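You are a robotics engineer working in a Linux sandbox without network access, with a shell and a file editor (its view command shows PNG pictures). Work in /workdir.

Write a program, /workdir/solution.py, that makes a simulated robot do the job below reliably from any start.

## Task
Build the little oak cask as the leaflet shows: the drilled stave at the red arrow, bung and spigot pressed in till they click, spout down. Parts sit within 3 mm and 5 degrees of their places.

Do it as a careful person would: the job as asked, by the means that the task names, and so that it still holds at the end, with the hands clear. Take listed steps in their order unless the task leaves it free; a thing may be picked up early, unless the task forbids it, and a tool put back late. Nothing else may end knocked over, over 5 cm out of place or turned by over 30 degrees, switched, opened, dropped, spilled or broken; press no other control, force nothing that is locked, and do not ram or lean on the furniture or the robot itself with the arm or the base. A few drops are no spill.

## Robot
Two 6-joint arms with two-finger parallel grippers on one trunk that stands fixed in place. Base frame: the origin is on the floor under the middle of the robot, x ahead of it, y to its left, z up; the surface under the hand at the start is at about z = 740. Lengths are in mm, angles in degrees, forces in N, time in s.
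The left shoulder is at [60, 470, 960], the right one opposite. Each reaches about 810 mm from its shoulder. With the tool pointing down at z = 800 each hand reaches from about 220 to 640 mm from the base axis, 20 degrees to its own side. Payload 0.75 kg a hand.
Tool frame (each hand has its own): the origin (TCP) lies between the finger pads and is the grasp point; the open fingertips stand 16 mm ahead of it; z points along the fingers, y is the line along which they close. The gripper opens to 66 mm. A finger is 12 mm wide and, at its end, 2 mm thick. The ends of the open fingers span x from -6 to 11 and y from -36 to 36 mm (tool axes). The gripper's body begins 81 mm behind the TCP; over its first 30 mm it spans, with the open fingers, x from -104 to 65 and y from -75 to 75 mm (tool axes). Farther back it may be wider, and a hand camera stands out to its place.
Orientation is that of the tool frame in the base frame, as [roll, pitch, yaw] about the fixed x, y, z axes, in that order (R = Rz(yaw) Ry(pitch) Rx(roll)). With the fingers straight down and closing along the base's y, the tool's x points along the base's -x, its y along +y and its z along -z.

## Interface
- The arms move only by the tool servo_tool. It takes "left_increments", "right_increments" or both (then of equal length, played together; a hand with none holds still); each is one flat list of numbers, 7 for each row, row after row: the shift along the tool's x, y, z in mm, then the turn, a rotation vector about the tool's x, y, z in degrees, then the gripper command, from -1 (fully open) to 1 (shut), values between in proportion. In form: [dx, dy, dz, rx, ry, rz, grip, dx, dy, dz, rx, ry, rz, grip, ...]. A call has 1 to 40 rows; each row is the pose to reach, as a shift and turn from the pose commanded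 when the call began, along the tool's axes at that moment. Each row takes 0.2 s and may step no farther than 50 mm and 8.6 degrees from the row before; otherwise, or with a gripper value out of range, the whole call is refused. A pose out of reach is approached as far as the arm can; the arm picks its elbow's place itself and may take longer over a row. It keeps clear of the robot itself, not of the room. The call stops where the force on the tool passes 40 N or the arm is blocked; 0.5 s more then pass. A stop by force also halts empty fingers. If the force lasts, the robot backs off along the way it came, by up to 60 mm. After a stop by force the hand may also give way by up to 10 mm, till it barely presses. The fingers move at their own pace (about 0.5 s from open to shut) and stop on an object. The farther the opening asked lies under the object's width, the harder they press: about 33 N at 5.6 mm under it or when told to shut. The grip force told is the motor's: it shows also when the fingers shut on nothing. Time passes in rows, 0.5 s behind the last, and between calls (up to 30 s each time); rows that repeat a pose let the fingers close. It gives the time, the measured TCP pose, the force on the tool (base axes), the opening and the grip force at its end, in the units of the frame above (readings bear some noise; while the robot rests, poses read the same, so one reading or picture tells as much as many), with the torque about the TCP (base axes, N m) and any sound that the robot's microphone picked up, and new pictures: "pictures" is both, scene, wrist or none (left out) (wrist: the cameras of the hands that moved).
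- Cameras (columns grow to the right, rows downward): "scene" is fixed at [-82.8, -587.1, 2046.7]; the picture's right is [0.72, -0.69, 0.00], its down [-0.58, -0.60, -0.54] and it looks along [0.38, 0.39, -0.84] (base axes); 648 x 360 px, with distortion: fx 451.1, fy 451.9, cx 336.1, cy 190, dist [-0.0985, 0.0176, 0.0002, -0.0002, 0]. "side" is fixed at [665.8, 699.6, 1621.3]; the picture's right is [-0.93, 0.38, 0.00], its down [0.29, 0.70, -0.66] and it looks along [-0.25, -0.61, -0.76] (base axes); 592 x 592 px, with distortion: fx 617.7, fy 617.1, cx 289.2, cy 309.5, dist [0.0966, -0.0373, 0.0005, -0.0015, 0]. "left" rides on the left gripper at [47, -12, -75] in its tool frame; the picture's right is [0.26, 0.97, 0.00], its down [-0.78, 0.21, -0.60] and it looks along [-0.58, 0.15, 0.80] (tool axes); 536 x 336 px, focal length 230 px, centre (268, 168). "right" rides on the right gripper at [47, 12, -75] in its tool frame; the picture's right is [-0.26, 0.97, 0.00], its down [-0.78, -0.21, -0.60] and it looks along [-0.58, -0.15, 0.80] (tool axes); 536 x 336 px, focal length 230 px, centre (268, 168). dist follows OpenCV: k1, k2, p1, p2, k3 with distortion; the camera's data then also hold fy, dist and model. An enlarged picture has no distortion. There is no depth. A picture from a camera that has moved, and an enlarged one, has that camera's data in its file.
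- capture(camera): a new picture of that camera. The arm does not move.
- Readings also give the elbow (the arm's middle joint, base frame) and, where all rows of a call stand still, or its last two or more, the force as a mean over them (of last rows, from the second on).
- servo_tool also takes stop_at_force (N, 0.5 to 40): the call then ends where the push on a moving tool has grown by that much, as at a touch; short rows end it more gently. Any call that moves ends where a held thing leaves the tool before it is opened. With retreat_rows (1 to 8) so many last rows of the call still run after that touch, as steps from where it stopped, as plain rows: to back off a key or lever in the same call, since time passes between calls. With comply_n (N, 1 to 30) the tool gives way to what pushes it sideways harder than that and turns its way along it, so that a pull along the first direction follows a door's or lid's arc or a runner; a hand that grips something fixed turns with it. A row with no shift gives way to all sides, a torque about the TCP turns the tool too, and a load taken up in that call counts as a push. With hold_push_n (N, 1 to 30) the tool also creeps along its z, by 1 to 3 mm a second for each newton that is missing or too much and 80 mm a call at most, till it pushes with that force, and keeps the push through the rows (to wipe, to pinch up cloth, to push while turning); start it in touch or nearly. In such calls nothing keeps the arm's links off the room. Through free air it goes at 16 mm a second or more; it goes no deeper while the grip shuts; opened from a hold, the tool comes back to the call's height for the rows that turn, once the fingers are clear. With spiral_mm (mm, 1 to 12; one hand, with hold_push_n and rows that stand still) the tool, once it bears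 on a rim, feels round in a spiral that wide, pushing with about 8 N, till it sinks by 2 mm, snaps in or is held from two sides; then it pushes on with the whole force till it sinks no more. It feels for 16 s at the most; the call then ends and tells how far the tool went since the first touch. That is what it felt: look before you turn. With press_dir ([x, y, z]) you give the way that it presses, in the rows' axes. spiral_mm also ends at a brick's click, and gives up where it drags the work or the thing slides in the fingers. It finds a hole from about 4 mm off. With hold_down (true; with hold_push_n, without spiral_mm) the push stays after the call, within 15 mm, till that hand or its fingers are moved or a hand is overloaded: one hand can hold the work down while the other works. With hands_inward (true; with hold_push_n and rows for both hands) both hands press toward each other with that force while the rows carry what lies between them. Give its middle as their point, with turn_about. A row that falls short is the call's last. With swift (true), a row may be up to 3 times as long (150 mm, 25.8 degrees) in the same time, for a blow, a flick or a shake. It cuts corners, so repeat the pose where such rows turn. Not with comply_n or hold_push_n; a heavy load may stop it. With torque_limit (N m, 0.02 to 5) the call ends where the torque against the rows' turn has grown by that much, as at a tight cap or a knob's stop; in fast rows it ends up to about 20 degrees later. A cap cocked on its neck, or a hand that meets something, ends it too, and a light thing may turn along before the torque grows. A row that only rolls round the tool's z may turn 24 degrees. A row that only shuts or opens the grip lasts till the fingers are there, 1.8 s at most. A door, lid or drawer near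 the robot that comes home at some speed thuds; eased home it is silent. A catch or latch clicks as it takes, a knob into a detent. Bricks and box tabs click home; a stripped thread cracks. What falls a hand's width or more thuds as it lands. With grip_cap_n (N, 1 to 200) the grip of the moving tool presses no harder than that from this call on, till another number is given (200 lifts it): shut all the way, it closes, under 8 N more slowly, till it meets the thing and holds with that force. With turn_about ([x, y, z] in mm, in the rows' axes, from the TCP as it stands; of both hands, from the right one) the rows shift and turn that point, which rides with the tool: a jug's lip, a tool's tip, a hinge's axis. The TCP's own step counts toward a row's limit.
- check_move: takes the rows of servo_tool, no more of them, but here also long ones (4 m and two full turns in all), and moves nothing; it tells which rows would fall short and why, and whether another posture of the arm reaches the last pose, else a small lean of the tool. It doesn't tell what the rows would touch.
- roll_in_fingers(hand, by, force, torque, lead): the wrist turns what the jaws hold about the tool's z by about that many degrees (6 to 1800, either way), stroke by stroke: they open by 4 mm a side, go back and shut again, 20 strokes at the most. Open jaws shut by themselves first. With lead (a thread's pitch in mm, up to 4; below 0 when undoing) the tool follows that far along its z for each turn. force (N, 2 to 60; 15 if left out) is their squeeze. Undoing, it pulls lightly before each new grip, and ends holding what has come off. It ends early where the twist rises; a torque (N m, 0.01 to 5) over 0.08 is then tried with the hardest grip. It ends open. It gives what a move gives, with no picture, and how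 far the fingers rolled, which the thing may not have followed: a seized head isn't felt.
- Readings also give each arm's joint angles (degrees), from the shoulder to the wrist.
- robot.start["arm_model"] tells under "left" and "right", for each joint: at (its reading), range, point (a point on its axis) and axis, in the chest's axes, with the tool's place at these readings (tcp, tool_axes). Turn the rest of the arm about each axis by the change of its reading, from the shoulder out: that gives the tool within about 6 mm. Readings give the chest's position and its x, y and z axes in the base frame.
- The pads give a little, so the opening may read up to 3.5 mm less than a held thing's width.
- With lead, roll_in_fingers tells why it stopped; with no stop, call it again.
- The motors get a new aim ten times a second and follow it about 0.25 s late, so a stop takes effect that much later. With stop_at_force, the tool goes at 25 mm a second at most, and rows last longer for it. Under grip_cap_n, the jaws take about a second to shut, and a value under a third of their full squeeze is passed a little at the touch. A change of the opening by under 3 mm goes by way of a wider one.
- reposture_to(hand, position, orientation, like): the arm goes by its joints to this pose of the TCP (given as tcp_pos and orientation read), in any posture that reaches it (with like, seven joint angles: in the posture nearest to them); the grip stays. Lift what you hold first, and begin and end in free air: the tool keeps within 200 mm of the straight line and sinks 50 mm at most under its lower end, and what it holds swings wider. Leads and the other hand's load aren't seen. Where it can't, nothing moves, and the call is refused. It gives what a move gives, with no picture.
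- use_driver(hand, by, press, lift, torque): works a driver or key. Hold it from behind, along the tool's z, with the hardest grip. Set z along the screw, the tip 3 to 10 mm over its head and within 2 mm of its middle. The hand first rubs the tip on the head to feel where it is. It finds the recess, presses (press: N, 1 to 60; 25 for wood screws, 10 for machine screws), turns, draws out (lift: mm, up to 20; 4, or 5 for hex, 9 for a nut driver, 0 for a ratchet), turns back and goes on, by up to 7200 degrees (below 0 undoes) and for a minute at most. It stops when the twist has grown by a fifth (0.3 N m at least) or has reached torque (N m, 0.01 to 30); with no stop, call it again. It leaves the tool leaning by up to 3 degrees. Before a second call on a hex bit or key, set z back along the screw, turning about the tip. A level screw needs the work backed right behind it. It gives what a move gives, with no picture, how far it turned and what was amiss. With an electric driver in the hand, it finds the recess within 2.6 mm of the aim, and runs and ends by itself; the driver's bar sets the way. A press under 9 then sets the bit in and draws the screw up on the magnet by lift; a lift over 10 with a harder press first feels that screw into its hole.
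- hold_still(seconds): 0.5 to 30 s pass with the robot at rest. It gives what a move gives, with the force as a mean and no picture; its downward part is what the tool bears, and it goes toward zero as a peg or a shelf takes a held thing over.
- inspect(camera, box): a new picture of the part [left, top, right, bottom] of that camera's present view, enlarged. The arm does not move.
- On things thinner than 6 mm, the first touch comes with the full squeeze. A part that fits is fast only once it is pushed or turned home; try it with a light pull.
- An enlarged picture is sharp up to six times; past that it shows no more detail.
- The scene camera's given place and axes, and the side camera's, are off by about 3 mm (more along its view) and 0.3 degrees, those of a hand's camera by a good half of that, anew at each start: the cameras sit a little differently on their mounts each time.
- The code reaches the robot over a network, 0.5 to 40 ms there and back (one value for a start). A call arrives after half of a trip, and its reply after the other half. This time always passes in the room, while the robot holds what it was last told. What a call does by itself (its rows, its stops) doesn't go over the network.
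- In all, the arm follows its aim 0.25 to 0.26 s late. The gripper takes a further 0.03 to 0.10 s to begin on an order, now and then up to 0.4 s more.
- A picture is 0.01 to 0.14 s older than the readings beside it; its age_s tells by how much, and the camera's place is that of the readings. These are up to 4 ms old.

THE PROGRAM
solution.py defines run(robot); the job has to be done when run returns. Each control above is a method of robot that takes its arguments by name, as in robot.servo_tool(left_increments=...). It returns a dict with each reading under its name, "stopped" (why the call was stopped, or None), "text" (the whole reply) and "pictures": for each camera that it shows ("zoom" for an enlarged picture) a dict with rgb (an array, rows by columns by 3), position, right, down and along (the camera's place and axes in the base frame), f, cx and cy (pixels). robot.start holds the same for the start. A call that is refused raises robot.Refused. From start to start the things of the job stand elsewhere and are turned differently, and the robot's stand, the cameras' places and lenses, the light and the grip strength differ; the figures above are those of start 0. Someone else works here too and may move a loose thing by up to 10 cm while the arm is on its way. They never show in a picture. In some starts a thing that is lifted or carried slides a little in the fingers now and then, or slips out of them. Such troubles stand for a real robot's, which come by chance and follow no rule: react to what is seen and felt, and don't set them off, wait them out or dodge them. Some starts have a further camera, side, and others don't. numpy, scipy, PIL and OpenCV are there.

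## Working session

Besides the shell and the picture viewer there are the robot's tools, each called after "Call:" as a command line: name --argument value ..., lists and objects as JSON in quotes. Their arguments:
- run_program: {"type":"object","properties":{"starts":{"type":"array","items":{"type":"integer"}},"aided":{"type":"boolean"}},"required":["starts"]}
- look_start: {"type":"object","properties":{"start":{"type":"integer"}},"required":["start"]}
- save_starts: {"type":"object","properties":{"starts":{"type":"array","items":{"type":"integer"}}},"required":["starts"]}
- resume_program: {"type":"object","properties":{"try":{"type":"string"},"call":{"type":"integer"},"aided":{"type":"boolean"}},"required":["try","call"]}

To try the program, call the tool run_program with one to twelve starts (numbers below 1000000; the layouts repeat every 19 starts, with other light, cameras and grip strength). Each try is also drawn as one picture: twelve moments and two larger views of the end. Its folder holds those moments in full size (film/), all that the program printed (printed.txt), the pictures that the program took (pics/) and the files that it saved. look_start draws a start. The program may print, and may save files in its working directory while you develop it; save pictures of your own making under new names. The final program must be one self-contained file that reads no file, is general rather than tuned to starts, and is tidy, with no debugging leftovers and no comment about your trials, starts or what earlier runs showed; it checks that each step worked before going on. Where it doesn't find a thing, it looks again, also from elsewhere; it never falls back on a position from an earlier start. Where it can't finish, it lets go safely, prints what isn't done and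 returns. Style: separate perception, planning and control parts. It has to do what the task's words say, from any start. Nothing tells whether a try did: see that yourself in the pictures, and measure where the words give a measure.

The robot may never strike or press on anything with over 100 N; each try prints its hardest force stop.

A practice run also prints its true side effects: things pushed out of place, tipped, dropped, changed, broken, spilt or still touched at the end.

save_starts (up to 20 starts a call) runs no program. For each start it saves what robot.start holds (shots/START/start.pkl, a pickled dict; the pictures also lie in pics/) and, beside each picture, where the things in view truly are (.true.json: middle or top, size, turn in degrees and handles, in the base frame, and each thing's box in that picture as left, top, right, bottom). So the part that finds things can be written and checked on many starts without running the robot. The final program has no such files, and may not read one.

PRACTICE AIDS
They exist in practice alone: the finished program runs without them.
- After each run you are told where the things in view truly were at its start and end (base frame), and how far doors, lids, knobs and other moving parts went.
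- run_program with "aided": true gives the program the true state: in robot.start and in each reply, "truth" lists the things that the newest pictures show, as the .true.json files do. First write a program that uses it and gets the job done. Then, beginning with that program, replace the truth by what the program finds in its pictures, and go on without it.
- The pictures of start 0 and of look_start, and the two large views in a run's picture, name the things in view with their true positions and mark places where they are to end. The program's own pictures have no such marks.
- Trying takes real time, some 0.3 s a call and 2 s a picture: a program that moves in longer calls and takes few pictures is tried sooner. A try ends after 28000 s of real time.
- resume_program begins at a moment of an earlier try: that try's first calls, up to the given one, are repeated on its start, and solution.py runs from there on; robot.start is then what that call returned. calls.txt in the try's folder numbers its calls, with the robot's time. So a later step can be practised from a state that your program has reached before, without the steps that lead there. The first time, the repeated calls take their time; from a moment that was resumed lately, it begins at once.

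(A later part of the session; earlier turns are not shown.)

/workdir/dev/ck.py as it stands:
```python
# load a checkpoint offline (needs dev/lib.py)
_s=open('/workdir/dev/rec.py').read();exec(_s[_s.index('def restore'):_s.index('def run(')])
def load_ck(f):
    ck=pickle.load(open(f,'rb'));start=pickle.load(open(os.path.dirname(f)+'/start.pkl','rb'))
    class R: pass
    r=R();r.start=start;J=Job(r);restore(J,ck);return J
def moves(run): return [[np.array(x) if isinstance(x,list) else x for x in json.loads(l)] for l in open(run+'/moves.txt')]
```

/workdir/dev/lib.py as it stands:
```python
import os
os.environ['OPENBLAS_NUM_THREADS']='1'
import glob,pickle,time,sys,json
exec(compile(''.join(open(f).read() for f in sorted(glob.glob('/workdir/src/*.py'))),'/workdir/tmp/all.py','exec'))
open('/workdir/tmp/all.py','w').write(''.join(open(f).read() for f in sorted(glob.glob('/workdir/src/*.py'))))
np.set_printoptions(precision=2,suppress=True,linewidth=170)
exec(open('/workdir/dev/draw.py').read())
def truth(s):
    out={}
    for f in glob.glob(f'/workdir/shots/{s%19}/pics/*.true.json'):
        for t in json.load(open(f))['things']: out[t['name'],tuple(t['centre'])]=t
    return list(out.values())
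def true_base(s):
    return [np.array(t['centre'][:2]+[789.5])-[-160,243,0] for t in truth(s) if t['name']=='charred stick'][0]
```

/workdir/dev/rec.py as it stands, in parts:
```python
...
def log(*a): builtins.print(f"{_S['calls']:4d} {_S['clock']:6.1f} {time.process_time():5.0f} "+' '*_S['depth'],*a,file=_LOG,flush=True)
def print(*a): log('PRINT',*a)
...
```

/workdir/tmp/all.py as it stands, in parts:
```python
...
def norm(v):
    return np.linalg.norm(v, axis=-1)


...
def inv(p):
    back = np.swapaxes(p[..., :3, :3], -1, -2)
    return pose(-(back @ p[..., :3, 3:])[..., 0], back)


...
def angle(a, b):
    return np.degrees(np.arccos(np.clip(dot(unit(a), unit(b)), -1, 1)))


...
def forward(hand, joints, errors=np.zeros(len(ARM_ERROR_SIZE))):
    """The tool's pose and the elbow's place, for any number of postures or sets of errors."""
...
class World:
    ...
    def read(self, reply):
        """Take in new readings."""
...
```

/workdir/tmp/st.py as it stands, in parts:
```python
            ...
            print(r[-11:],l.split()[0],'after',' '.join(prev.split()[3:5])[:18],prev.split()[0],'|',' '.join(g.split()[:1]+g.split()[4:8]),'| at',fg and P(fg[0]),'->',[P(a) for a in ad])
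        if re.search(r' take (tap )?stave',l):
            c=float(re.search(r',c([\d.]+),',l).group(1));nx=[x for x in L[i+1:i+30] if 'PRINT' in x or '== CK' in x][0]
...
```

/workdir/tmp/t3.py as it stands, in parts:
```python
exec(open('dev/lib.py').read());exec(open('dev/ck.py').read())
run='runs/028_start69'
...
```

```bash
cd /workdir && cat src/h_control.py
```

```text
# ======================================================================================
# Control: moving the soft arms, working the grippers and taking pictures.
# ======================================================================================

FRICTION_LAG = np.array([0.26, 0.75, 0.42, 0.2, 0.17, 0.27])
JOINT_STIFFNESS = np.array([0.85, 2.6, 2.2, 1.1, 0.64, 0.15])  # N m per degree
LEAST_STEP = np.array([0.5, 0.7, 0.7, 0.55, 0.55, 0.6])
SHUT = 0.0


class Lag:
    """A Kalman filter, for each joint, of how far its aim has to lead it: for its load and for its friction."""

    def __init__(self):
        self.state = np.c_[np.zeros(6), FRICTION_LAG]
        self.spread = np.array([np.diag([0.3, 0.25 * size]) ** 2 for size in FRICTION_LAG])

    def lead(self, ways):
        return self.state[:, 0] + ways * self.state[:, 1]

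    def learn(self, lead, steps):
        """Take in the lead that is left after these steps; only joints that ran at the end tell anything."""
        travel = min(np.abs(steps.sum(0)[:5]).max(), 40)
        self.spread[:, 0, 0] += 0.05 ** 2 + (travel * np.array([0.001, 0.012, 0.008, 0.012, 0.008, 0.003])) ** 2
        slopes = np.c_[np.ones(6), np.sign(steps[-1])]
        along = (self.spread @ slopes[..., None])[..., 0]
        gain = along / (dot(slopes, along) + 0.17 ** 2)[:, None] * (np.abs(steps[-1]) > 0.4)[:, None]
        self.state += gain * np.clip(lead - dot(slopes, self.state), -1, 1)[:, None]
        self.spread -= gain[:, :, None] * along[:, None, :]


class Setback(Exception):
    """A step didn't work; the work can go on from a new look at things."""


class Lost(Setback):
    def __init__(self, thing, what="isn't where it was"):
        super().__init__(f"the {thing.name} {what}")
        self.thing = thing


class Driver:
    """Plays joint paths as servo rows, leading each joint by the lag that friction gives it."""

    def __init__(self, robot, world):
        self.robot, self.world, self.reply = robot, world, robot.start
        self.aim = dict(world.joints)
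        self.lag = {hand: Lag() for hand in HANDS}
        self.opening = {hand: FULL_OPENING for hand in HANDS}
        self.aim_is_known = {hand: False for hand in HANDS}
        self.clicks = 0

    def _listen(self, reply):
        sounds = reply["text"].partition("heard:")[2].partition("\n")[0]
        self.clicks += sounds.count("snap") + sounds.count("click") - sounds.count("pop")
        return reply

    def _take(self, reply):
        self.reply = self._listen(reply)
        self.world.read(reply)

    def _lose_aim(self, hand):
        self.aim[hand], self.aim_is_known[hand] = self.world.joints[hand], False

    def _check_hold(self):
        for thing in self.world.things:
            if thing.holder and self.opening[thing.holder] == SHUT and (
                    f"({thing.holder} hand): the held thing left" in (self.reply["stopped"] or "")
                    or (self.world.opening[thing.holder] < 3 and thing.name not in HOOPS)):
                self.world.put(thing, thing.pose, doubt(5, 5))
                raise Lost(thing, "has slipped out")

    def regain_aim(self, hand):
        """In free air, set the commanded pose to the present one, so that it is known again."""
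        if not self.aim_is_known[hand]:
            joints = self.world.joints[hand]
            try:
                self._take(self.robot.reposture_to(hand=hand, position=list(self.reply[hand + "_tcp_pos"]),
                                                   orientation=list(self.reply[hand + "_orientation"])))
                self.aim[hand], self.aim_is_known[hand] = joints, True
            except self.robot.Refused:
                pass

    def _play(self, hand, aims, most_lag=np.inf):
        """Send commanded postures as rows. Returns whether all of them ran, with no joint left far behind."""
        for part in np.array_split(aims, (len(aims) + 39) // 40):
            rows = inv(forward(hand, self.aim[hand])[0]) @ forward(hand, part)[0]
            grip = np.full(len(rows), 1 - 2 * self.opening[hand] / FULL_OPENING)
            increments = np.c_[rows[:, :3, 3], rotvec(rows), grip].ravel().tolist()
            self._take(self.robot.servo_tool(**{hand + "_increments": increments}))
            self.aim[hand] = part[-1]
            stopped = (self.reply["stopped"] or "commanded pose is now" in self.reply["text"]
                       or np.abs(part[-1] - self.world.joints[hand]).max() > most_lag)
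            if stopped:
                self._lose_aim(hand)
            self._check_hold()
            if stopped:
                return False
        return True

    def _in_rows(self, hand, path, leads, pace):
        """The aims, row by row, for a path: before each leg the aim takes its lead, then it goes pace mm a row."""
        joints = self.world.joints[hand]
        stops = np.c_[np.repeat([joints, *path], 2, 0)[:-1], np.repeat([self.aim[hand] - joints, *leads], 2, 0)[1:]]
        fine = np.vstack([stops[:1], *[np.linspace(a, b, 30)[1:] for a, b in zip(stops, stops[1:])]])
        tools = forward(hand, fine[:, :6])[0]
        mm, degrees = gap(tools[:-1], tools[1:])
        effort = np.max([mm / pace, degrees / min(7.2, pace / 3),
                         (np.abs(np.diff(fine, axis=0)) / np.repeat([11, 0.9], 6)).max(1)], 0)
        done = np.r_[0, np.cumsum(effort + 1e-9)]
        marks = np.linspace(0, done[-1], int(done[-1]) + 2)[1:]
        if pace > 6:
            marks = np.r_[marks[:-1], done[-1] - marks[0] * np.array([0.45, 0.15, 0])]
        rows = np.column_stack([np.interp(marks, done, column) for column in fine.T])
        return rows[:, :6] + rows[:, 6:]

    def follow(self, hand, path, pace=38.0, opening=None, in_touch=False):
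        """Lead the readings through these postures. Returns whether the move ran to its end."""
        if opening is not None:
            self.opening[hand] = opening
        path, lag = np.atleast_2d(path), self.lag[hand]
        steps = np.diff(np.vstack([self.world.joints[hand], path]), axis=0)
        ways = np.clip(steps / np.minimum(0.15, 0.1 * np.abs(steps).max(1, keepdims=True) + 1e-6), -1, 1)
        finished = self._play(hand, self._in_rows(hand, path, lag.lead(ways), pace), np.inf if in_touch else 6)
        if finished and not in_touch:
            lag.learn(self.aim[hand] - self.world.joints[hand], steps)
        return finished

    def grip(self, hand, opening):
        self.opening[hand] = min(opening, FULL_OPENING)
        self._play(hand, np.array([self.aim[hand]] * 3))
        return self.world.opening[hand]

    def force(self, hand):
        return norm(np.array(self.reply[hand + "_force"]))

    def _shift_aim(self, hand, aim, step):
        return self._play(hand, np.linspace(self.aim[hand], aim, int(np.abs(aim - self.aim[hand]).max() / step) + 3)[1:])

    def ease(self, hand):
        """Take the strain off an arm that has pressed on something."""
        self._shift_aim(hand, self.world.joints[hand] + self.lag[hand].lead(0), 1.2)

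    def slopes(self, hand, point):
        """How a point that rides with the tool moves with each joint, in m per radian."""
        tools = self.world.reach(hand, self.world.joints[hand] + 0.01 * np.eye(6))[0]
        return np.degrees(apply(tools @ inv(self.world.tool(hand)), point) - point) / 10

    def give(self, hand, point, force):
        """How many degrees each joint gives under a force at a point that rides with the tool."""
        return self.slopes(hand, point) @ force / JOINT_STIFFNESS

    def lean(self, hand, tool, point, force):
        """Aim beyond a pose by just as much as makes a point of the hand push with this force when it is there."""
        aim = self.world.posture(hand, tool) + self.give(hand, point, force)
        ways = np.clip((aim - self.world.joints[hand]) / 0.15, -1, 1)
        return self._shift_aim(hand, aim + self.lag[hand].lead(ways), 0.55)

    def outlook(self, camera):
        """A stand-in view that tells where things would appear in the camera's picture."""
        return self.world.view(camera, self.robot.start["pictures"][camera])

    def picture(self, camera, around=None):
        """A new view; with points to look around, an enlarged one of their surroundings."""
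        if around is None:
            return self.world.view(camera, self._listen(self.robot.capture(camera=camera))["pictures"][camera])
        whole = self.outlook(camera)
        pixels = whole.project(around)
        low, high = pixels.min(0), pixels.max(0)
        half = whole.size / 2 * np.clip(((high - low + 8) / whole.size).max(), 1 / 6, 1)
        middle = np.clip((low + high) / 2, half, whole.size - half)
        frame_box = np.r_[middle - half, middle + half].astype(int).tolist()
        return self.world.view(camera, self._listen(self.robot.inspect(camera=camera, box=frame_box))["pictures"]["zoom"])


class Mover(Driver):
    """Moves that keep clear of what the world knows."""

    def __init__(self, robot, planner):
        super().__init__(robot, planner.world)
        self.planner = planner

    def go(self, hand, joints, opening=None):
        """Travel to a posture; if need be, first get out of a tight spot and have the other arm make way."""
        widest = None if opening is None else max(opening, self.world.opening[hand])
        route = self.planner.route(hand, joints, widest)
        for make_way in (self._get_clear, self._send_other_home):
            if route is None and make_way(hand):
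                route = self.planner.route(hand, joints, widest)
        if route is None:
            raise Setback(f"no way for the {hand} arm")
        self.travel(hand, route, opening)

    def make_way(self, hand):
        self._get_clear(hand)
        self._send_other_home(hand)

    def _get_clear(self, hand):
        way = self.planner.way_out(hand)
        return way is not None and self.back_off(hand, way)

    def _send_other_home(self, hand):
        other = OTHER[hand]
        route = None if self.world.held_by(other) or self.is_parked(other) else self.planner.route(other, REST[other])
        if route is not None:
            self.travel(other, route)
        return route is not None

    def travel(self, hand, route, opening=None):
        if not self.follow(hand, route, opening=opening):
            raise Setback(f"the {hand} arm was stopped on its way")
        if not self.aim_is_known[hand]:
            self.regain_aim(hand)
            self.follow(hand, route[-1])

    def go_to(self, hand, tool, opening=None):
        joints = self.world.posture(hand, tool)
        if room_to_move(joints) < -3:
            raise Setback(f"a pose is out of the {hand} arm's reach")
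        self.go(hand, joints, opening)

    def is_parked(self, hand):
        return np.abs(self.world.joints[hand] - REST[hand]).max() < 2

    def park(self, hand):
        if not self.is_parked(hand):
            self.go(hand, REST[hand])

    def make_room(self, hand, *tools):
        """Park the other arm if it would be near this one at any of these poses."""
        joints = self.world.posture(hand, np.array(tools))
        if self.planner.arm_clearance(hand, joints, self.planner.other_arm(hand), FULL_OPENING).min() < FAR:
            self.park(OTHER[hand])

    def slide(self, hand, *tools, pace=12.0, **options):
        """Lead the tool straight through these poses."""
        path = self.planner.line(hand, tools)
        if path is None:
            raise Setback(f"the {hand} arm can't follow a line")
        if not self.follow(hand, path, pace, **options):
            raise Setback(f"the {hand} hand was stopped")

    def back_off(self, hand, way):
        """Draw the hand away along a vector, as far as the arm can follow it."""
        for share in (1, 0.6, 0.3):
            path = self.planner.line(hand, [pose(share * way) @ self.world.tool(hand)])
            if path is not None:
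                return self.follow(hand, path, 10, in_touch=True)
        return False

    def land(self, hand, start, tool):
        """Come to a pose from about a start, with every joint running: one that is to move just a little sticks."""
        world = self.world
        first, goal = world.posture(hand, np.array([start, tool]))
        ways = np.where(np.abs(goal - first) > 0.15, np.sign(goal - first), list(itertools.product((1, -1), repeat=6)))
        firsts = goal - ways * np.maximum(np.abs(goal - first), LEAST_STEP)
        points = np.vstack([FINGERTIPS, *[apply(inv(world.tool(hand)) @ thing.pose, thing.shape.corners)
                                          for thing in world.held_by(hand)]])
        stray = norm(apply(world.reach(hand, firsts)[0], points) - apply(start, points)).max(1)
        if not self.follow(hand, [firsts[stray.argmin()], goal], 4.5):
            raise Setback(f"the {hand} hand was stopped")
```

```bash
cd /workdir && awk '$1>=149 && $1<=182' runs/028_start58/log.txt | cut -c1-190; awk '$1>=734 && $1<=746' runs/024_start72/log.txt | cut -c1-190; awk '$1>=545 && $1<=556' runs/028_start91/log.txt | cut -c1-190; cat src/e_world.py
```

```text
 149  265.3    23  take stave@[ 36. 243.  47.] G(left,w36,o54,c0.2,f238,p[ 7.  0. 60.],y[ 0. -1. -0.],z[-0.87  0.   -0.5 ])
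 149  265.3    23   v79 left f411 | kit 165/0.69/165 d0.3,0.1 | stave 92/0.70/92 d0.4,0.4
 151  272.2    23   v80 left f230 | kit 41/0.61/41 d3.3,0.3 | stave 67/0.69/67 d1.0,1.8
 153  274.3    23   v81 left f230 | kit 39/0.65/39 d3.1,0.3 | stave 64/0.67/65 d0.2,1.6
 155  277.4    23   grip left 0.0 -> 34.6 F [-4.3, 2.2, 2.1]
 156  279.4    23   find_in_hand stave@[ 34. 242.  70.]
 157  279.4    23  v82 left f230 | kit 12/0.53/12 d1.7,0.2 | stave 59/0.71/59 d1.2,2.8
 157  279.4    23  == CK stave S(0) seated 2
 157  279.4    23  pass_on stave@[ 34. 242.  70.] G(right,w31,o66,c5.2,f636,p[ -4.  -1. 142.],y[ 0.3  -0.95  0.  ],z[ 0.83  0.26 -0.5 ]) .
 159  285.5    23   v83 left f230 | kit 97/0.69/97 d1.4,0.1 | stave 48/0.62/49 d0.8,1.1
 161  291.8    23   v84 right f230 | kit 140/0.55/140 d1.6,0.1 | stave 40/0.64/3 d3.7,4.6
 163  293.7    23   v85 right f230 | kit 103/0.62/103 d2.1,0.2 | stave 13/0.40/13 d0.7,0.6
 166  299.6    23   grip right 0.0 -> 30.2 F [-5.4, -5.9, 1.6]
 167  300.9    23   grip left 50.6 -> 50.4 F [1.5, -0.7, -2.2]
 169  303.3    24   v86 left f230 | kit 82/0.67/82 d1.5,0.1 | stave 45/0.60/48 d2.2,3.3
 170  303.3    24  v87 right f230 | kit 85/0.71/85 d2.4,0.2 | stave 24/0.58/24 d2.6,2.8
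 170  303.3    24  == CK stave S(0) seated 2
 170  303.3    24  pass_on stave@[-65. 110. 202.] G(left,w15,o66,c5.6,f142,p[ 0.  0. 30.],y[1. 0. 0.],z[0.   0.71 0.71]) .
 172  309.9    25   v88 right f230 | kit 129/0.56/129 d3.6,0.3 | stave 30/0.59/31 d0.3,0.1
 174  315.6    25   v89 left f230 | kit 165/0.62/165 d0.6,0.2 | stave 42/0.61/46 d2.5,3.7
 176  317.7    25   v90 left f230 | kit 113/0.59/113 d1.2,0.2 | stave 38/0.55/19 d0.3,0.3
 178  320.4    25   STOPPED servo_tool stopped in row 2 (right hand): the held thing left the tool; the commanded pose is now the measured one
 178  320.4    25   TEXT stopped in row 2 (right hand): the held thing left the tool; the commanded pose is now the measured one
 178  320.4    25  PRINT Setback: the stave has slipped out.
 178  320.4    25  recover stave@[-124.   98.  114.]
 178  320.4    25   forget stave@[-124.   98.  114.]
 178  320.4    25   take_stock . . 5 .
 180  328.1    25    TEXT heard: thud, thud, thud
 734 1447.6   347  v363 left f230 | kit 69/0.59/69 d1.2,0.2 | stave 37/0.60/6 d6.7,15.5
 734 1447.6   347  == CK stave S(-144) seated 10
 734 1447.6   350  pass_on stave@[ 95. 237. -13.] G(right,w15,o66,c3.8,f124,p[ 0.  0. 30.],y[-1.  0.  0.],z[ 0.   -0.87  0.5 ]) .
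 738 1467.4   351   v364 left f230 | kit 76/0.57/76 d1.8,0.3 | stave 41/0.65/42 d1.8,4.5
 740 1471.8   352   v365 right f230 | kit 64/0.50/64 d1.1,0.1 | stave 14/0.45/4 d5.0,1.1
 742 1473.9   352   v366 right f230 | kit 56/0.50/57 d0.9,0.1 | stave 28/0.58/27 d0.7,2.5
 745 1479.4   352   STOPPED servo_tool stopped in row 2 (left hand): the held thing left the tool; the commanded pose is now the measured one
 745 1479.4   352   TEXT stopped in row 2 (left hand): the held thing left the tool; the commanded pose is now the measured one
 745 1479.4   352  PRINT Setback: the stave has slipped out.
 745 1479.4   352  recover stave@[-124.  -69.  131.]
 745 1479.4   352   forget stave@[-124.  -69.  131.]
 745 1479.4   352   take_stock . . 5 .
 545  922.4    75  take stave@[ 36. 405. -35.] G(left,w31,o49,c1.0,f498,p[ -5.  -1. 135.],y[ 0.3  -0.95  0.  ],z[ 0.92  0.29 -0.26])
 545  922.4    75   v267 left f604 | kit 15/0.58/16 d0.3,0.0 | stave 88/0.71/88 d0.7,1.4
 547  929.3    75   v268 left f230 | kit 58/0.70/58 d0.6,0.2 | stave 41/0.56/7 d1.8,1.6
 549  931.2    75   v269 left f230 | kit 34/0.65/34 d1.3,0.3 | stave 45/0.59/44 d0.7,0.2
 552  937.0    75   grip left 0.0 -> 30.3 F [-5.0, 0.8, 1.2]
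 553  938.9    75   find_in_hand stave@[ 35. 405. -10.]
 554  938.9    75  v270 left f230 | kit 30/0.70/30 d0.7,0.1 | stave 44/0.67/5 d1.0,0.6
 554  938.9    75  == CK stave S(-108) seated 8
 554  938.9    76  pass_on stave@[ 35. 405.  -8.] G(right,w15,o66,c3.4,f126,p[ 0.  0. 30.],y[1. 0. 0.],z[ 0. -1.  0.]) .
 555  943.6    76   STOPPED servo_tool stopped in row 17 (left hand): the held thing left the tool; the commanded pose is now the measured one
 555  943.6    76   TEXT heard: thud
 555  943.6    76   TEXT stopped in row 17 (left hand): the held thing left the tool; the commanded pose is now the measured one
 555  943.6    76  PRINT Setback: the stave has slipped out.
 555  943.6    76  recover stave@[-121.   18.  275.]
 555  943.6    76   forget stave@[-121.   18.  275.]
 555  943.6    76   take_stock . . 5 .


# ======================================================================================
# Perception: one Kalman filter over the arms' errors, the cameras' mounts and all things.
# ======================================================================================

FIXED_CAMERAS = ("scene", "side")


def doubt(mm, degrees):
    """The covariance of a twist, from one size or three for its shift and for its turn."""
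    return np.diag(np.r_[np.broadcast_to(mm, 3), np.broadcast_to(degrees, 3)] ** 2.0)


def hinged(spread, lever):
    """The doubt in a pose, told about a point that lies so far from the one that it was told about."""
    carry = np.eye(6)
    carry[:3, 3:] = np.radians(np.cross(np.eye(3), lever)).T
    return carry @ spread @ carry.T


IN_FRONT, IN_FRONT_DOUBT = pose([520, 0, 740 - TABLE_LEVEL]), doubt([50, 70, 4], [0.1, 0.1, 2])


def camera_pose(picture):
    return frame(picture["position"], picture["along"], picture["down"])


def hand_bodies(hand, tool, opening):
    return [Body(hand, PALM, tool),
            *[Body(hand, FINGERS[side], tool @ pose(side * opening / 2 * Y)) for side in (1, -1)]]


def arm_bodies(hand, tool, elbow, opening):
    """The palm, the two fingers, the forearm and the upper arm."""
    wrist = apply(tool, -HAND_LENGTH * Z)
    sideways = np.cross(Z, wrist - SHOULDER[hand])
    return hand_bodies(hand, tool, opening) + [Body(hand, LIMB, frame(elbow, wrist - elbow, sideways)),
                                               Body(hand, LIMB, frame(SHOULDER[hand], elbow - SHOULDER[hand], sideways))]


class Thing(Body):
    """A body whose pose is estimated: against the kit, or in the hand that holds it."""

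    def __init__(self, name, shape, slot):
        super().__init__(name, shape, np.eye(4))
        self.slot, self.anchor, self.holder, self.seated, self.drilled = slot, np.eye(4), None, False, 0.0


class World:
    def __init__(self, start):
        self.state, self.spread = np.zeros(0), np.zeros((0, 0))
        self.things, self.joints, self.opening = [], {}, {}
        self.arm_slots = {hand: self._new_slot(np.diag(ARM_ERROR_SIZE ** 2)) for hand in HANDS}
        self.mounts = dict(CAMERA_MOUNT)
        self.camera_slots = {hand: self._new_slot(doubt(1.7, 0.2)) for hand in HANDS}
        for name in FIXED_CAMERAS:
            if name in start["pictures"]:
                self.mounts[name] = camera_pose(start["pictures"][name])
                self.camera_slots[name] = self._new_slot(doubt([3, 3, 6], 0.3))
        self.free_slots = []
        self.kit = Thing("kit", KIT, self._new_slot(IN_FRONT_DOUBT))
        self.kit.anchor = IN_FRONT
        self.things.append(self.kit)
        self.read(start)

    def _new_slot(self, spread):
        self.state = np.r_[self.state, np.zeros(len(spread))]
        self.spread = block_diag(self.spread, spread)
        return np.arange(len(self.state) - len(spread), len(self.state))

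    def read(self, reply):
        """Take in new readings."""
        for hand in HANDS:
            axes = Rotation.from_euler("xyz", reply[hand + "_orientation"], degrees=True).as_matrix()
            joints = backward(hand, pose(reply[hand + "_tcp_pos"], axes))
            if hand in self.joints:
                self.jog(hand, np.exp(-np.abs(joints - self.joints[hand]) / 1.5))
            self.joints[hand], self.opening[hand] = joints, reply[hand + "_gripper_width"]
        self._refresh()

    def jog(self, hand, kept=np.full(6, 0.5)):
        """After a move or a touch, only a share is kept of what was known of the joints' play."""
        play = self.arm_slots[hand][PLAY]
        self.state[play] *= kept
        self.spread[play] *= kept[:, None]
        self.spread[:, play] *= kept
        self.spread[play, play] += ARM_ERROR_SIZE[PLAY] ** 2 * (1 - kept ** 2)
        self._refresh()

    def reach(self, hand, joints):
        """Where the tool and the elbow truly are at these readings."""
        return forward(hand, joints, self.state[self.arm_slots[hand]])

    def posture(self, hand, tool):
        """The readings at which the tool truly has this pose."""
        errors = self.state[self.arm_slots[hand]]
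        aim = pose(-errors[SHIFT]) @ tool
        for _ in range(2):
            joints = backward(hand, aim) - errors[OFFSET] - errors[PLAY]
            aim = aim @ inv(forward(hand, joints, errors)[0]) @ tool
        return backward(hand, aim) - errors[OFFSET] - errors[PLAY]

    def tool(self, hand, state=None):
        state = self.state if state is None else state
        return forward(hand, self.joints[hand], state[..., self.arm_slots[hand]])[0]

    def mount(self, name, state=None):
        twist = (self.state if state is None else state)[..., self.camera_slots[name]]
        return self.mounts[name] @ pose(twist[..., :3], rot(twist[..., 3:]))

    def camera(self, name, state=None):
        return self.tool(name, state) @ self.mount(name, state) if name in HANDS else self.mount(name, state)

    def _pose_of(self, thing, state):
        twist = state[..., thing.slot]
        if thing.holder:
            return self.tool(thing.holder, state) @ nudged(pose(PAD), twist) @ pose(-PAD) @ thing.anchor
        placed = thing.shape.nudged(thing.anchor, twist)
        return placed if thing is self.kit else self._pose_of(self.kit, state) @ placed

    def _refresh(self):
        for thing in self.things:
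            thing.pose = self._pose_of(thing, self.state)

    def on_kit(self, at):
        """A pose as it reads in the kit's frame."""
        return inv(self.kit.pose) @ at

    def add(self, name, shape, at, spread):
        thing = Thing(name, shape, self.free_slots.pop() if self.free_slots else self._new_slot(spread))
        self.things.append(thing)
        self.put(thing, at, spread)
        return thing

    def forget(self, thing):
        self.things.remove(thing)
        self.free_slots.append(thing.slot)

    def put(self, thing, at, spread, holder=None):
        """Start afresh on a thing. The doubt of a held one is about the pads, in the tool's axes."""
        thing.holder, thing.anchor = holder, inv(self.tool(holder) if holder else self.kit.pose) @ at
        self.state[thing.slot] = self.spread[thing.slot] = self.spread[:, thing.slot] = 0
        self.loosen(thing, spread)
        self._refresh()

    def count_as_seated(self, thing, seated=True):
        """The edges of the seated staves serve as the kit's own."""
        thing.seated = seated
        self.kit.shape = KIT.joined([Body(stave.name, stave.shape, self.on_kit(stave.pose))
                                     for stave in self.things if stave.seated and "stave" in stave.name])

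    def loosen(self, thing, spread):
        self.spread[np.ix_(thing.slot, thing.slot)] += spread

    def named(self, name):
        return [thing for thing in self.things if thing.name == name]

    def held_by(self, hand):
        return [thing for thing in self.things if thing.holder == hand]

    def arm(self, hand):
        return arm_bodies(hand, *self.reach(hand, self.joints[hand]), self.opening[hand])

    def in_the_way(self, name):
        """The parts of the robot that can hide things from this camera."""
        return [body for hand in HANDS for body in self.arm(hand)
                if hand != name or body.shape in FINGERS.values()]

    def view(self, name, picture):
        return View(picture, self.camera(name), self.in_the_way(name))

    def measure(self, name, view, thing, sure=(4.0, 0.3, 1.5), **search):
        """Find a thing in the view just taken by this camera, and learn from it if it is clear."""
        others = [other for other in self.things if other is not thing]
        noise, ray = doubt(0.15, 0.08), thing.centre - view.eye
        noise[:3, :3] += np.outer(ray, ray) * (0 if thing is self.kit else 0.003) ** 2
        return self._measure(name, view, thing, lambda state: self._pose_of(thing, state),
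                             others, sure, noise, search)

    def measure_fingers(self, hand, view):
        """Learn where the camera sits on the hand from the open fingers in its view."""
        view = copy.copy(view)
        view.occluders = []
        return self._measure(hand, view, Body(hand, OPEN_FINGERS, self.tool(hand)),
                             lambda state: self.tool(hand, state), [], (8.0, 0.35, 2.0), doubt(0.5, 0.5), {})

    def _measure(self, name, view, body, pose_of, others, sure, noise, search):
        camera, start = self.camera(name), pose_of(self.state)

        def seeming_twist(state):
            return body.shape.twist(start, camera @ inv(self.camera(name, state)) @ pose_of(state))

        slopes = seeming_twist(self.state + 0.01 * np.eye(len(self.state))).T / 0.01
        expected = slopes @ self.spread @ slopes.T + noise
        view.pose = camera
        fit = locate([view], body, expected, others, **search)
        if np.any(np.array([fit.score, fit.share + min(fit.score, 16) / 400, fit.lead]) < sure):
            return None
        gain = self.spread @ slopes.T @ np.linalg.inv(expected)
        seen, change = body.shape.twist(start, fit.pose), np.zeros(len(self.state))
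        for _ in range(3):
            change = gain @ (seen - seeming_twist(self.state + change) + slopes @ change)
        self.state += change
        self.spread -= gain @ (expected - fit.spread) @ gain.T
        self.spread = (self.spread + self.spread.T) / 2
        self._refresh()
        view.pose, view.occluders = self.camera(name), self.in_the_way(name)
        return fit

    def doubt_between(self, thing, point, other):
        """How far a point that rides on a thing may be off against the other, in its least known direction."""
        def place(state):
            return apply(inv(self._pose_of(other, state)) @ self._pose_of(thing, state), point)

        slopes = (place(self.state + 0.01 * np.eye(len(self.state))) - place(self.state)).T / 0.01
        return np.sqrt(np.linalg.eigvalsh(slopes @ self.spread @ slopes.T)[-1])
```

```bash
cd /workdir && cat dev/rec.py | head -90; sed -n 205,212p runs/028_start58/calls.txt | cut -c1-300; head -c 600 runs/028_start58/moves.txt
```

```text
# ---- development only: logging, recording and checkpoints
import os,pickle,time,glob,json,traceback,resource,builtins
CFG=json.load(open('/workdir/dev/cfg.json'))
np.set_printoptions(precision=2,suppress=True,linewidth=200)
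_S=dict(n=0,calls=0,clock=0,depth=0);_LOG=open('log.txt','a');_MOV=open('moves.txt','a')
def log(*a): builtins.print(f"{_S['calls']:4d} {_S['clock']:6.1f} {time.process_time():5.0f} "+' '*_S['depth'],*a,file=_LOG,flush=True)
def print(*a): log('PRINT',*a)
_SEEN=Counter();_RT=Counter();_RN=Counter()
class Proxy:
    def __init__(s,r,start): s.r,s.start,s.Refused=r,start,r.Refused
    def __getattr__(s,k):
        def f(**kw):
            _S['calls']+=1;t0=time.time();o=getattr(s.r,k)(**kw);_RT[k]+=time.time()-t0;_RN[k]+=1;_S['clock']=o.get('clock',_S['clock'])
            if o.get('stopped'):log('STOPPED',k,o['stopped'])
            if 1:
                for l in o['text'].split('\n'):
                    if l.strip() and (k not in('capture','inspect') or 'heard' in l) and not l.startswith(('clock','left_','right_','chest')):
                        key=''.join(c for c in l if c.isalpha())[:60];_SEEN[key]+=1
                        if _SEEN[key]<3 or any(x in l for x in('sound','heard','click','thud')):log('TEXT',l[:260])
            return o
        return f
def _short(a):
    if isinstance(a,Body):return f"{a.name}@{apply(inv(_J.world.kit.pose),a.centre).round()}"
    if isinstance(a,Grip):return f"G({a.hand},w{a.width:.0f},o{a.opening:.0f},c{a.cost:.1f},f{a.family},p{apply(a.pose,PAD).round()},y{a.pose[:3,1].round(2)},z{a.pose[:3,2].round(2)})"
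    if isinstance(a,Placing):return f"P(c{a.cost:.1f},s{a.short},o{a.opening:.0f})"
    if isinstance(a,Touch):return f'T({a.hand},p{a.point.round()},s{a.shift.round()},z{a.pose[:3,2].round(2)})'
    if isinstance(a,Seat):return f"S({azimuth(a.goal[:3,3]):.0f})"
    if isinstance(a,(str,int,float)):return str(a)
    return '.'
def trace(cls,*names):
    for name in names:
        def wrap(f,name=name):
            def g(self,*a,**k):
                log(name,*map(_short,a));_S['depth']+=1
                try:return f(self,*a,**k)
                finally:_S['depth']-=1
            return g
        if hasattr(cls,name):setattr(cls,name,wrap(getattr(cls,name)))
trace(Hands,'take','pass_on','press','shove','drag','centre','slide_to_middle','lay_down');trace(Mover,'_get_clear');trace(Eyes,'examine','review','find_in_hand','find_swung');trace(Scout,'take_stock','find_tap_stave');trace(Job,'recover','check_on','dislodge');trace(Insertion,'hover','ease_home','press_home')
_ii=Insertion.__init__
def _init(self,*a):log('insertion',*map(_short,a[1:]),_short(_J.hands.grip_on(a[1])));_ii(self,*a)
Insertion.__init__=_init
_pic=Driver.picture
def _picture(self,camera,around=None):
    _flush();v=_pic(self,camera,around);_S['n']+=1;_S['view']=(self.world,camera,v,_S['n'],[]);return v
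Driver.picture=_picture
def _flush():
    if _S.get('view'):
        w,name,v,n,notes=_S.pop('view')
        log(f'v{n} {name} f{v.focal:.0f}',*notes)
        if CFG.get('save',1):
            d=dict(name=name,rgb=cv2.imencode('.jpg',v.rgb,[1,96])[1],f=v.focal,c=v.middle+.5,pose=_S.pop('vpose',v.pose),occ=[(b.name,'palm' if b.shape is PALM else 'limb' if b.shape is LIMB else [k for k in FINGERS if FINGERS[k] is b.shape][0],b.pose) for b in v.occluders],things=_S.pop('things',None) or [(t.name,t.pose,t.holder) for t in w.things],tag='')
            pickle.dump(d,open(f'v{n:03d}.pkl','wb'))
_loc=locate
def locate(*a,**k):
    _S['fit']=_loc(*a,**k);return _S['fit']
_meas=World._measure
def _measure(self,name,view,body,*a):
    before=inv(self.camera(name))@body.pose;r=_meas(self,name,view,body,*a);f=_S['fit']
    if _S.get('view'):
        d=body.shape.twist(before,inv(self.camera(name))@body.pose) if r else np.zeros(6)
        _S['view'][4].append(f"| {body.name[:5]} {'' if r else 'NO '}{f.score:.0f}/{f.share:.2f}/{f.lead:.0f}"+(f" d{norm(d[:3]):.1f},{norm(d[3:]):.1f}" if r else ''))
        _S['things']=[(t.name,t.pose,t.holder) for t in self.things]
    return r
World._measure=_measure
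def _report(tag,thing,seat):
    _flush();rel=inv(seat.at(0))@thing.pose
    log(tag,np.array(seat.miss(thing.pose)),'tip',apply(rel,seat.tip)-seat.tip,'rot',rotvec(rel)[:2],'sd',round(_J.world.doubt_between(thing,seat.tip,seat.host),2))
_wa=Eyes.watch
def _watch(self,thing,seat,*a):
    _report('pre',thing,seat);r=_wa(self,thing,seat,*a);_report('miss' if r else 'miss UNSEEN',thing,seat);return r
Eyes.watch=_watch
_fis=Eyes._fit_in_seat
def _fit(self,seat,views):
    _flush();f=_fis(self,seat,views);log('miss fit',seat.name,len(views),'views',f'{f.score:.0f}/{f.share:.2f}/{f.in_sight:.0f}',np.array(seat.miss(self.world.kit.pose@f.pose)),'home' if seat.is_home(self.world.kit.pose@f.pose) else 'NOT HOME');return f
Eyes._fit_in_seat=_fit
_stm=Hands.slide_to_middle
def _slide_to_middle(self,hand,seat):
    _stm(self,hand,seat);_flush();log('lid at',self.world.on_kit(seat.thing.pose)[:3,3])
Hands.slide_to_middle=_slide_to_middle
_le=Driver.lean
def _lean(self,hand,tool,point,force):
    r=_le(self,hand,tool,point,force);log('lean',hand,force.round(1),'F',self.reply[hand+'_force'],'off',(self.world.tool(hand)-tool)[:3,3],'ok' if r else 'CUT');return r
Driver.lean=_lean
_pl=Driver._play
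def _play(self,hand,aims,*o):
    _flush();r=_pl(self,hand,aims,*o);R=self.reply
    builtins.print(json.dumps([_S['calls'],hand,self.aim_is_known[hand],*[np.round(x,3).tolist() for x in (self.aim[hand],self.world.joints[hand],R[hand+'_force'],R[hand+'_wrist_torque'],R[hand+'_gripper_width'])]]),file=_MOV,flush=True);return r
205 383.1 s servo_tool
206 384.9 s servo_tool
207 386.2 s servo_tool
208 388.2 s servo_tool
209 388.2 s capture
210 394.2 s servo_tool
211 394.2 s capture
212 401.3 s servo_tool
[3, "left", true, [-14.74, -30.75, 105.42, 0.015, 84.83, 0.27], [-15.201, -30.145, 105.41, 0.168, 85.236, -0.204], [3.4, -1.6, 3.2], [-0.05, 0.08, 0.04], 65.8]
[6, "right", true, [14.74, -30.75, 105.42, 0.001, 84.83, -0.27], [15.08, -29.888, 105.47, -0.093, 85.118, 0.272], [2.8, 1.3, 3.4], [-0.06, 0.1, -0.06], 65.8]
[9, "left", true, [-40.705, 22.638, 84.522, -16.524, 37.251, -100.465], [-40.484, 23.025, 85.64, -15.956, 37.595, -100.676], [-4.8, 5.0, -0.8], [0.1, 0.02, -0.09], 65.8]
[11, "left", true, [-19.333, 41.454, 58.872, -53.292, 50.75, -122.304], [-19.615, 42.058, 60.039, -52.984, 50.76
```

```bash
cd /workdir && sed -n 90,160p dev/rec.py; cat > tmp/t4.py <<'E'
exec(open('dev/lib.py').read());exec(open('dev/ck.py').read())
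import re
rows=[]
for r in sorted(glob.glob('/workdir/runs/02[68]_start*'))+['/workdir/runs/024_start50','/workdir/runs/024_start51']:
    L=open(r+'/log.txt').read().split('\n');M={m[0]:m for m in moves(r)}
    for i,l in enumerate(L):
        if re.search(r' take (tap )?stave',l):
            seg=list(itertools.takewhile(lambda x:'== CK' not in x,L[i+1:i+30]))
            g=[x for x in seg if ' grip ' in x]
            if not g:continue
            n=int(g[0].split()[0]);m=M.get(n-1);p=M.get(n-2) or M.get(n-3)
            if not m or n not in M:continue
            h=m[1];A,B,C=(forward(h,x[4])[0] for x in (p,m,M[n]))
            aim=forward(h,m[3]-(p[3]-p[4]))[0]
            out=[x[x.index('Setback')+18:] for x in seg if 'PRINT' in x]
            rows.append((norm((B-A)[:3,3]),r[-11:],n,(inv(aim)@B)[:3,3],(B-aim)[2,3],(inv(B)@C)[:3,3],re.search(r'@\[[^\]]*\]',l).group(0),re.search(r',w\d+,o\d+,c[\d.]+',l).group(0),round(angle(B[:3,2],-Z)),round(abs(B[2,1]),2),M[n][7],out))
d=np.array([x[3] for x in rows]);print(len(rows),d.mean(0),d.std(0),np.percentile(d[:,2],[2,10,50,90]))
for x in rows:
    if x[-1] or x[3][2]<-3.5:print(round(x[0],1),*x[1:4],round(x[4],1),*x[5:])
E
timeout 100 python -u tmp/t4.py
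```

```text
    builtins.print(json.dumps([_S['calls'],hand,self.aim_is_known[hand],*[np.round(x,3).tolist() for x in (self.aim[hand],self.world.joints[hand],R[hand+'_force'],R[hand+'_wrist_torque'],R[hand+'_gripper_width'])]]),file=_MOV,flush=True);return r
Driver._play=_play
_fo=Driver.follow
def _follow(self,hand,path,*a,**k):
    q0=self.world.joints[hand];r=_fo(self,hand,path,*a,**k);path=np.atleast_2d(path)
    builtins.print(json.dumps([_S['calls'],hand,np.round(q0,3).tolist(),np.round(path,3).tolist(),np.round(self.world.joints[hand],3).tolist(),np.round(self.world.joints[OTHER[hand]],3).tolist()]),file=_PAT,flush=True)
    if not r or np.abs(self.world.joints[hand]-path[-1]).max()>3:log('SHORT',hand,self.world.joints[hand]-path[-1],self.reply['text'].replace('\n',' ; ')[:420])
    return r
Driver.follow=_follow;_PAT=open('paths.txt','a')
def cheat(eyes):
    w=eyes.world
    for n,p in pickle.load(open('/workdir/dev/cheat.pkl','rb'))[int(os.getcwd().split('start')[-1])%19]:w.add(n,KINDS[n].shape,w.kit.pose@p,doubt(2,2))
    eyes.planner.unseen_height=12;return True
if CFG.get('cheat'):Scout.survey=cheat
_gr=Driver.grip
def _grip(self,hand,opening):
    r=_gr(self,hand,opening);log('grip',hand,round(opening,1),'->',r,'F',self.reply[hand+'_force']);return r
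Driver.grip=_grip
_add=World.add
def _a(self,name,*a):
    t=_add(self,name,*a);log('add',_short(t));return t
World.add=_a
_fg=World.forget
def _f(self,t):log('forget',_short(t));_fg(self,t)
World.forget=_f
_adv=Job.advance
def _advance(self,seat):
    _flush();w,m=self.world,self.mover
    ck=dict(S={k:_S[k] for k in('n','calls','clock')},w={k:v for k,v in vars(w).items() if k not in('things','kit')},things=[{k:v for k,v in vars(t).items() if k!='shape'} for t in w.things],
        m={k:v for k,v in vars(m).items() if k not in('robot','world','planner','reply','lag')},lag={h:vars(m.lag[h]) for h in HANDS},unseen=self.planner.unseen_height,
        seats=[(w.things.index(s.thing) if s.thing in w.things else None,s.has_clicked) for s in self.seats],tcp=[m.reply[h+'_tcp_pos'] for h in HANDS])
    if not os.path.exists('start.pkl'):pickle.dump(m.robot.start,open('start.pkl','wb'))
    pickle.dump(ck,open(f"ck{_S['calls']:04d}.pkl",'wb'));log('== CK',seat.name,_short(seat),'seated',sum(t.seated for t in w.things))
    if sum(t.seated for t in w.things)>=CFG.get('stop',99) or time.time()-_T0>CFG.get('limit',1e9) or os.path.exists('STOP'):raise _Stop
    return _adv(self,seat)
Job.advance=_advance;_T0=time.time()
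class _Stop(Exception):pass
def restore(J,ck):
    w=J.world;vars(w).update(ck['w']);vars(J.mover).update(ck['m']);J.planner.unseen_height=ck['unseen'];w.things=[]
    for h in ck.get('lag',()):vars(J.mover.lag[h]).update(ck['lag'][h])
    for d in ck['things']:
        t=w.kit if d['name']=='kit' else Thing(d['name'],LEAFLET if d['name']=='leaflet' else KINDS[d['name']].shape,0);vars(t).update(d);w.things.append(t)
    for s,(k,c) in zip(J.seats,ck['seats']):s.thing,s.has_clicked=None if k is None else w.things[k],c
    w.count_as_seated(w.kit,False)
def run(robot):
    global _J
    ck=None
    if CFG.get('resume'):
        ck=pickle.load(open(CFG['resume'],'rb'));start=pickle.load(open(os.path.dirname(CFG['resume'])+'/start.pkl','rb'))
    _J=J=Job(Proxy(robot,start if ck else robot.start))
    if ck:
        restore(J,ck);_S.update(ck['S'])
        log('resumed',ck['tcp'],[robot.start.get(h+'_tcp_pos') for h in HANDS])
        if 'left_tcp_pos' in robot.start:J.mover._take(robot.start)
        if any(s.thing for s in J.stages[1]):J.stages=J.stages[1:]
    try:
        if CFG.get('exp'):exec(open(CFG['exp']).read(),globals());experiment(J)
        else:
            if ck or J.prepare():J.assemble()
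            J.persist(J.withdraw)
    except _Stop:pass
    except Exception:log(traceback.format_exc());builtins.print('EXC',traceback.format_exc()[-300:])
    _flush();log('END',resource.getrusage(0).ru_maxrss//1024,'MB',round(time.time()-_T0),'s',{k:(_RN[k],round(_RT[k])) for k in _RT},os.cpu_count(),cv2.getNumThreads(),{k:v for k,v in os.environ.items() if 'THREADS' in k});builtins.print('seated',sum(t.seated for t in J.world.things),'cpu',round(time.process_time()))
246 [-0.06 -0.04 -0.25] [1.54 1.68 1.63] [-3.79 -1.78 -0.12  1.13]
17.7 026_start38 508 [-1.88 -2.6  -4.52] 5.0 [-1.93  3.44  2.18] @[-121.  385.  -34.] ,w34,o53,c0.7 38 0.12 33.3 [' has slipped out.', ' arm was stopped on its way.']
17.2 026_start43 551 [-6.29 -0.39 -3.71] 1.6 [3.65 0.63 3.11] @[-137.  489.  -35.] ,w34,o53,c0.5 26 0.37 33.2 []
23.7 026_start43 666 [ 1.52 -0.06  0.96] -1.7 [-0.98  0.54  0.09] @[126. 164. -39.] ,w18,o36,c0.9 39 0.07 0.1 [" wasn't gripped as planned."]
22.7 026_start48 229 [-1.06 -0.33  1.25] -1.4 [ 1.32 -0.1   0.43] @[ 21. 101. -11.] ,w36,o54,c0.2 17 0.21 34.5 [' has slipped out.']
22.5 026_start48 757 [-1.5  -2.37  0.15] -0.4 [ 1.8  -0.37  0.49] @[-118.  106.  -33.] ,w36,o54,c0.9 15 0.04 36.0 [' has slipped out.']
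18.9 026_start49 313 [ -1.47  -1.53 -11.54] 11.5 [-0.3   0.13  0.39] @[ 35. 245.  47.] ,w12,o30,c0.1 15 0.04 13.5 []
16.4 026_start56 635 [-3.24 -1.05 -5.  ] 5.3 [-0.34  0.01  0.93] @[ 19. 161. -16.] ,w34,o52,c0.2 8 0.13 32.4 []
22.4 026_start90 120 [-0.21  0.55 -6.25] 6.2 [ 0.07 -0.02  0.21] @[-62. 199.  48.] ,w9,o28,c0.4 11 0.13 8.3 []
20.8 028_start61 668 [-2.25  0.42 -1.72] 1.5 [-0.63  0.2   0.46] @[116. 461. -46.] ,w18,o36,c1.1 4 0.01 27.8 [" wasn't gripped as planned."]
23.3 028_start61 748 [-0.31 -0.19  0.08] 0.1 [-4.4   3.06 -1.44] @[138. 283. -42.] ,w36,o46,c2.1 32 0.01 0.1 [" wasn't gripped as planned."]
21.0 028_start69 648 [-0.44 -1.21 -0.24] 1.0 [-0.23 -4.14  0.41] @[186. 193. -34.] ,w38,o53,c3.6 44 0.7 0.1 [" wasn't gripped as planned."]
16.9 028_start70 311 [-0.79  2.31 -5.3 ] 3.9 [0.36 0.54 1.41] @[-78. 420. -36.] ,w36,o54,c0.5 24 0.35 34.6 []
21.8 028_start70 557 [-0.57  0.2   0.14] -0.3 [ 1.09 -0.69 -0.19] @[-19. 210. -34.] ,w18,o36,c1.5 18 0.03 30.4 [" wasn't gripped as planned."]
20.6 028_start91 584 [-0.08 -0.36 -1.19] 1.2 [-0.1   0.33  0.31] @[-146. -156.  -23.] ,w36,o54,c0.2 6 0.01 33.9 [' has slipped out.']
21.6 024_start50 325 [1.67 0.37 0.08] 0.5 [-1.46 -1.74 -0.25] @[-46. 147. -13.] ,w17,o52,c8.0 54 0.66 15.1 [" isn't where it was."]
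23.1 024_start50 690 [-0.19 -0.94  1.12] -0.1 [-2.62 -4.44 -0.45] @[180. 184. -35.] ,w36,o44,c4.1 46 0.69 0.1 [" wasn't gripped as planned."]
21.6 024_start51 363 [-4.38 -2.76 -2.09] 4.3 [0.3  0.33 0.55] @[162. 196. -29.] ,w7,o25,c1.0 29 0.3 15.8 [" wasn't gripped as planned."]
18.6 024_start51 990 [-3.38 -0.47 -3.68] 4.6 [-1.69  0.41 -0.45] @[ 67. 202. -26.] ,w36,o66,c9.0 34 0.38 19.1 []
```

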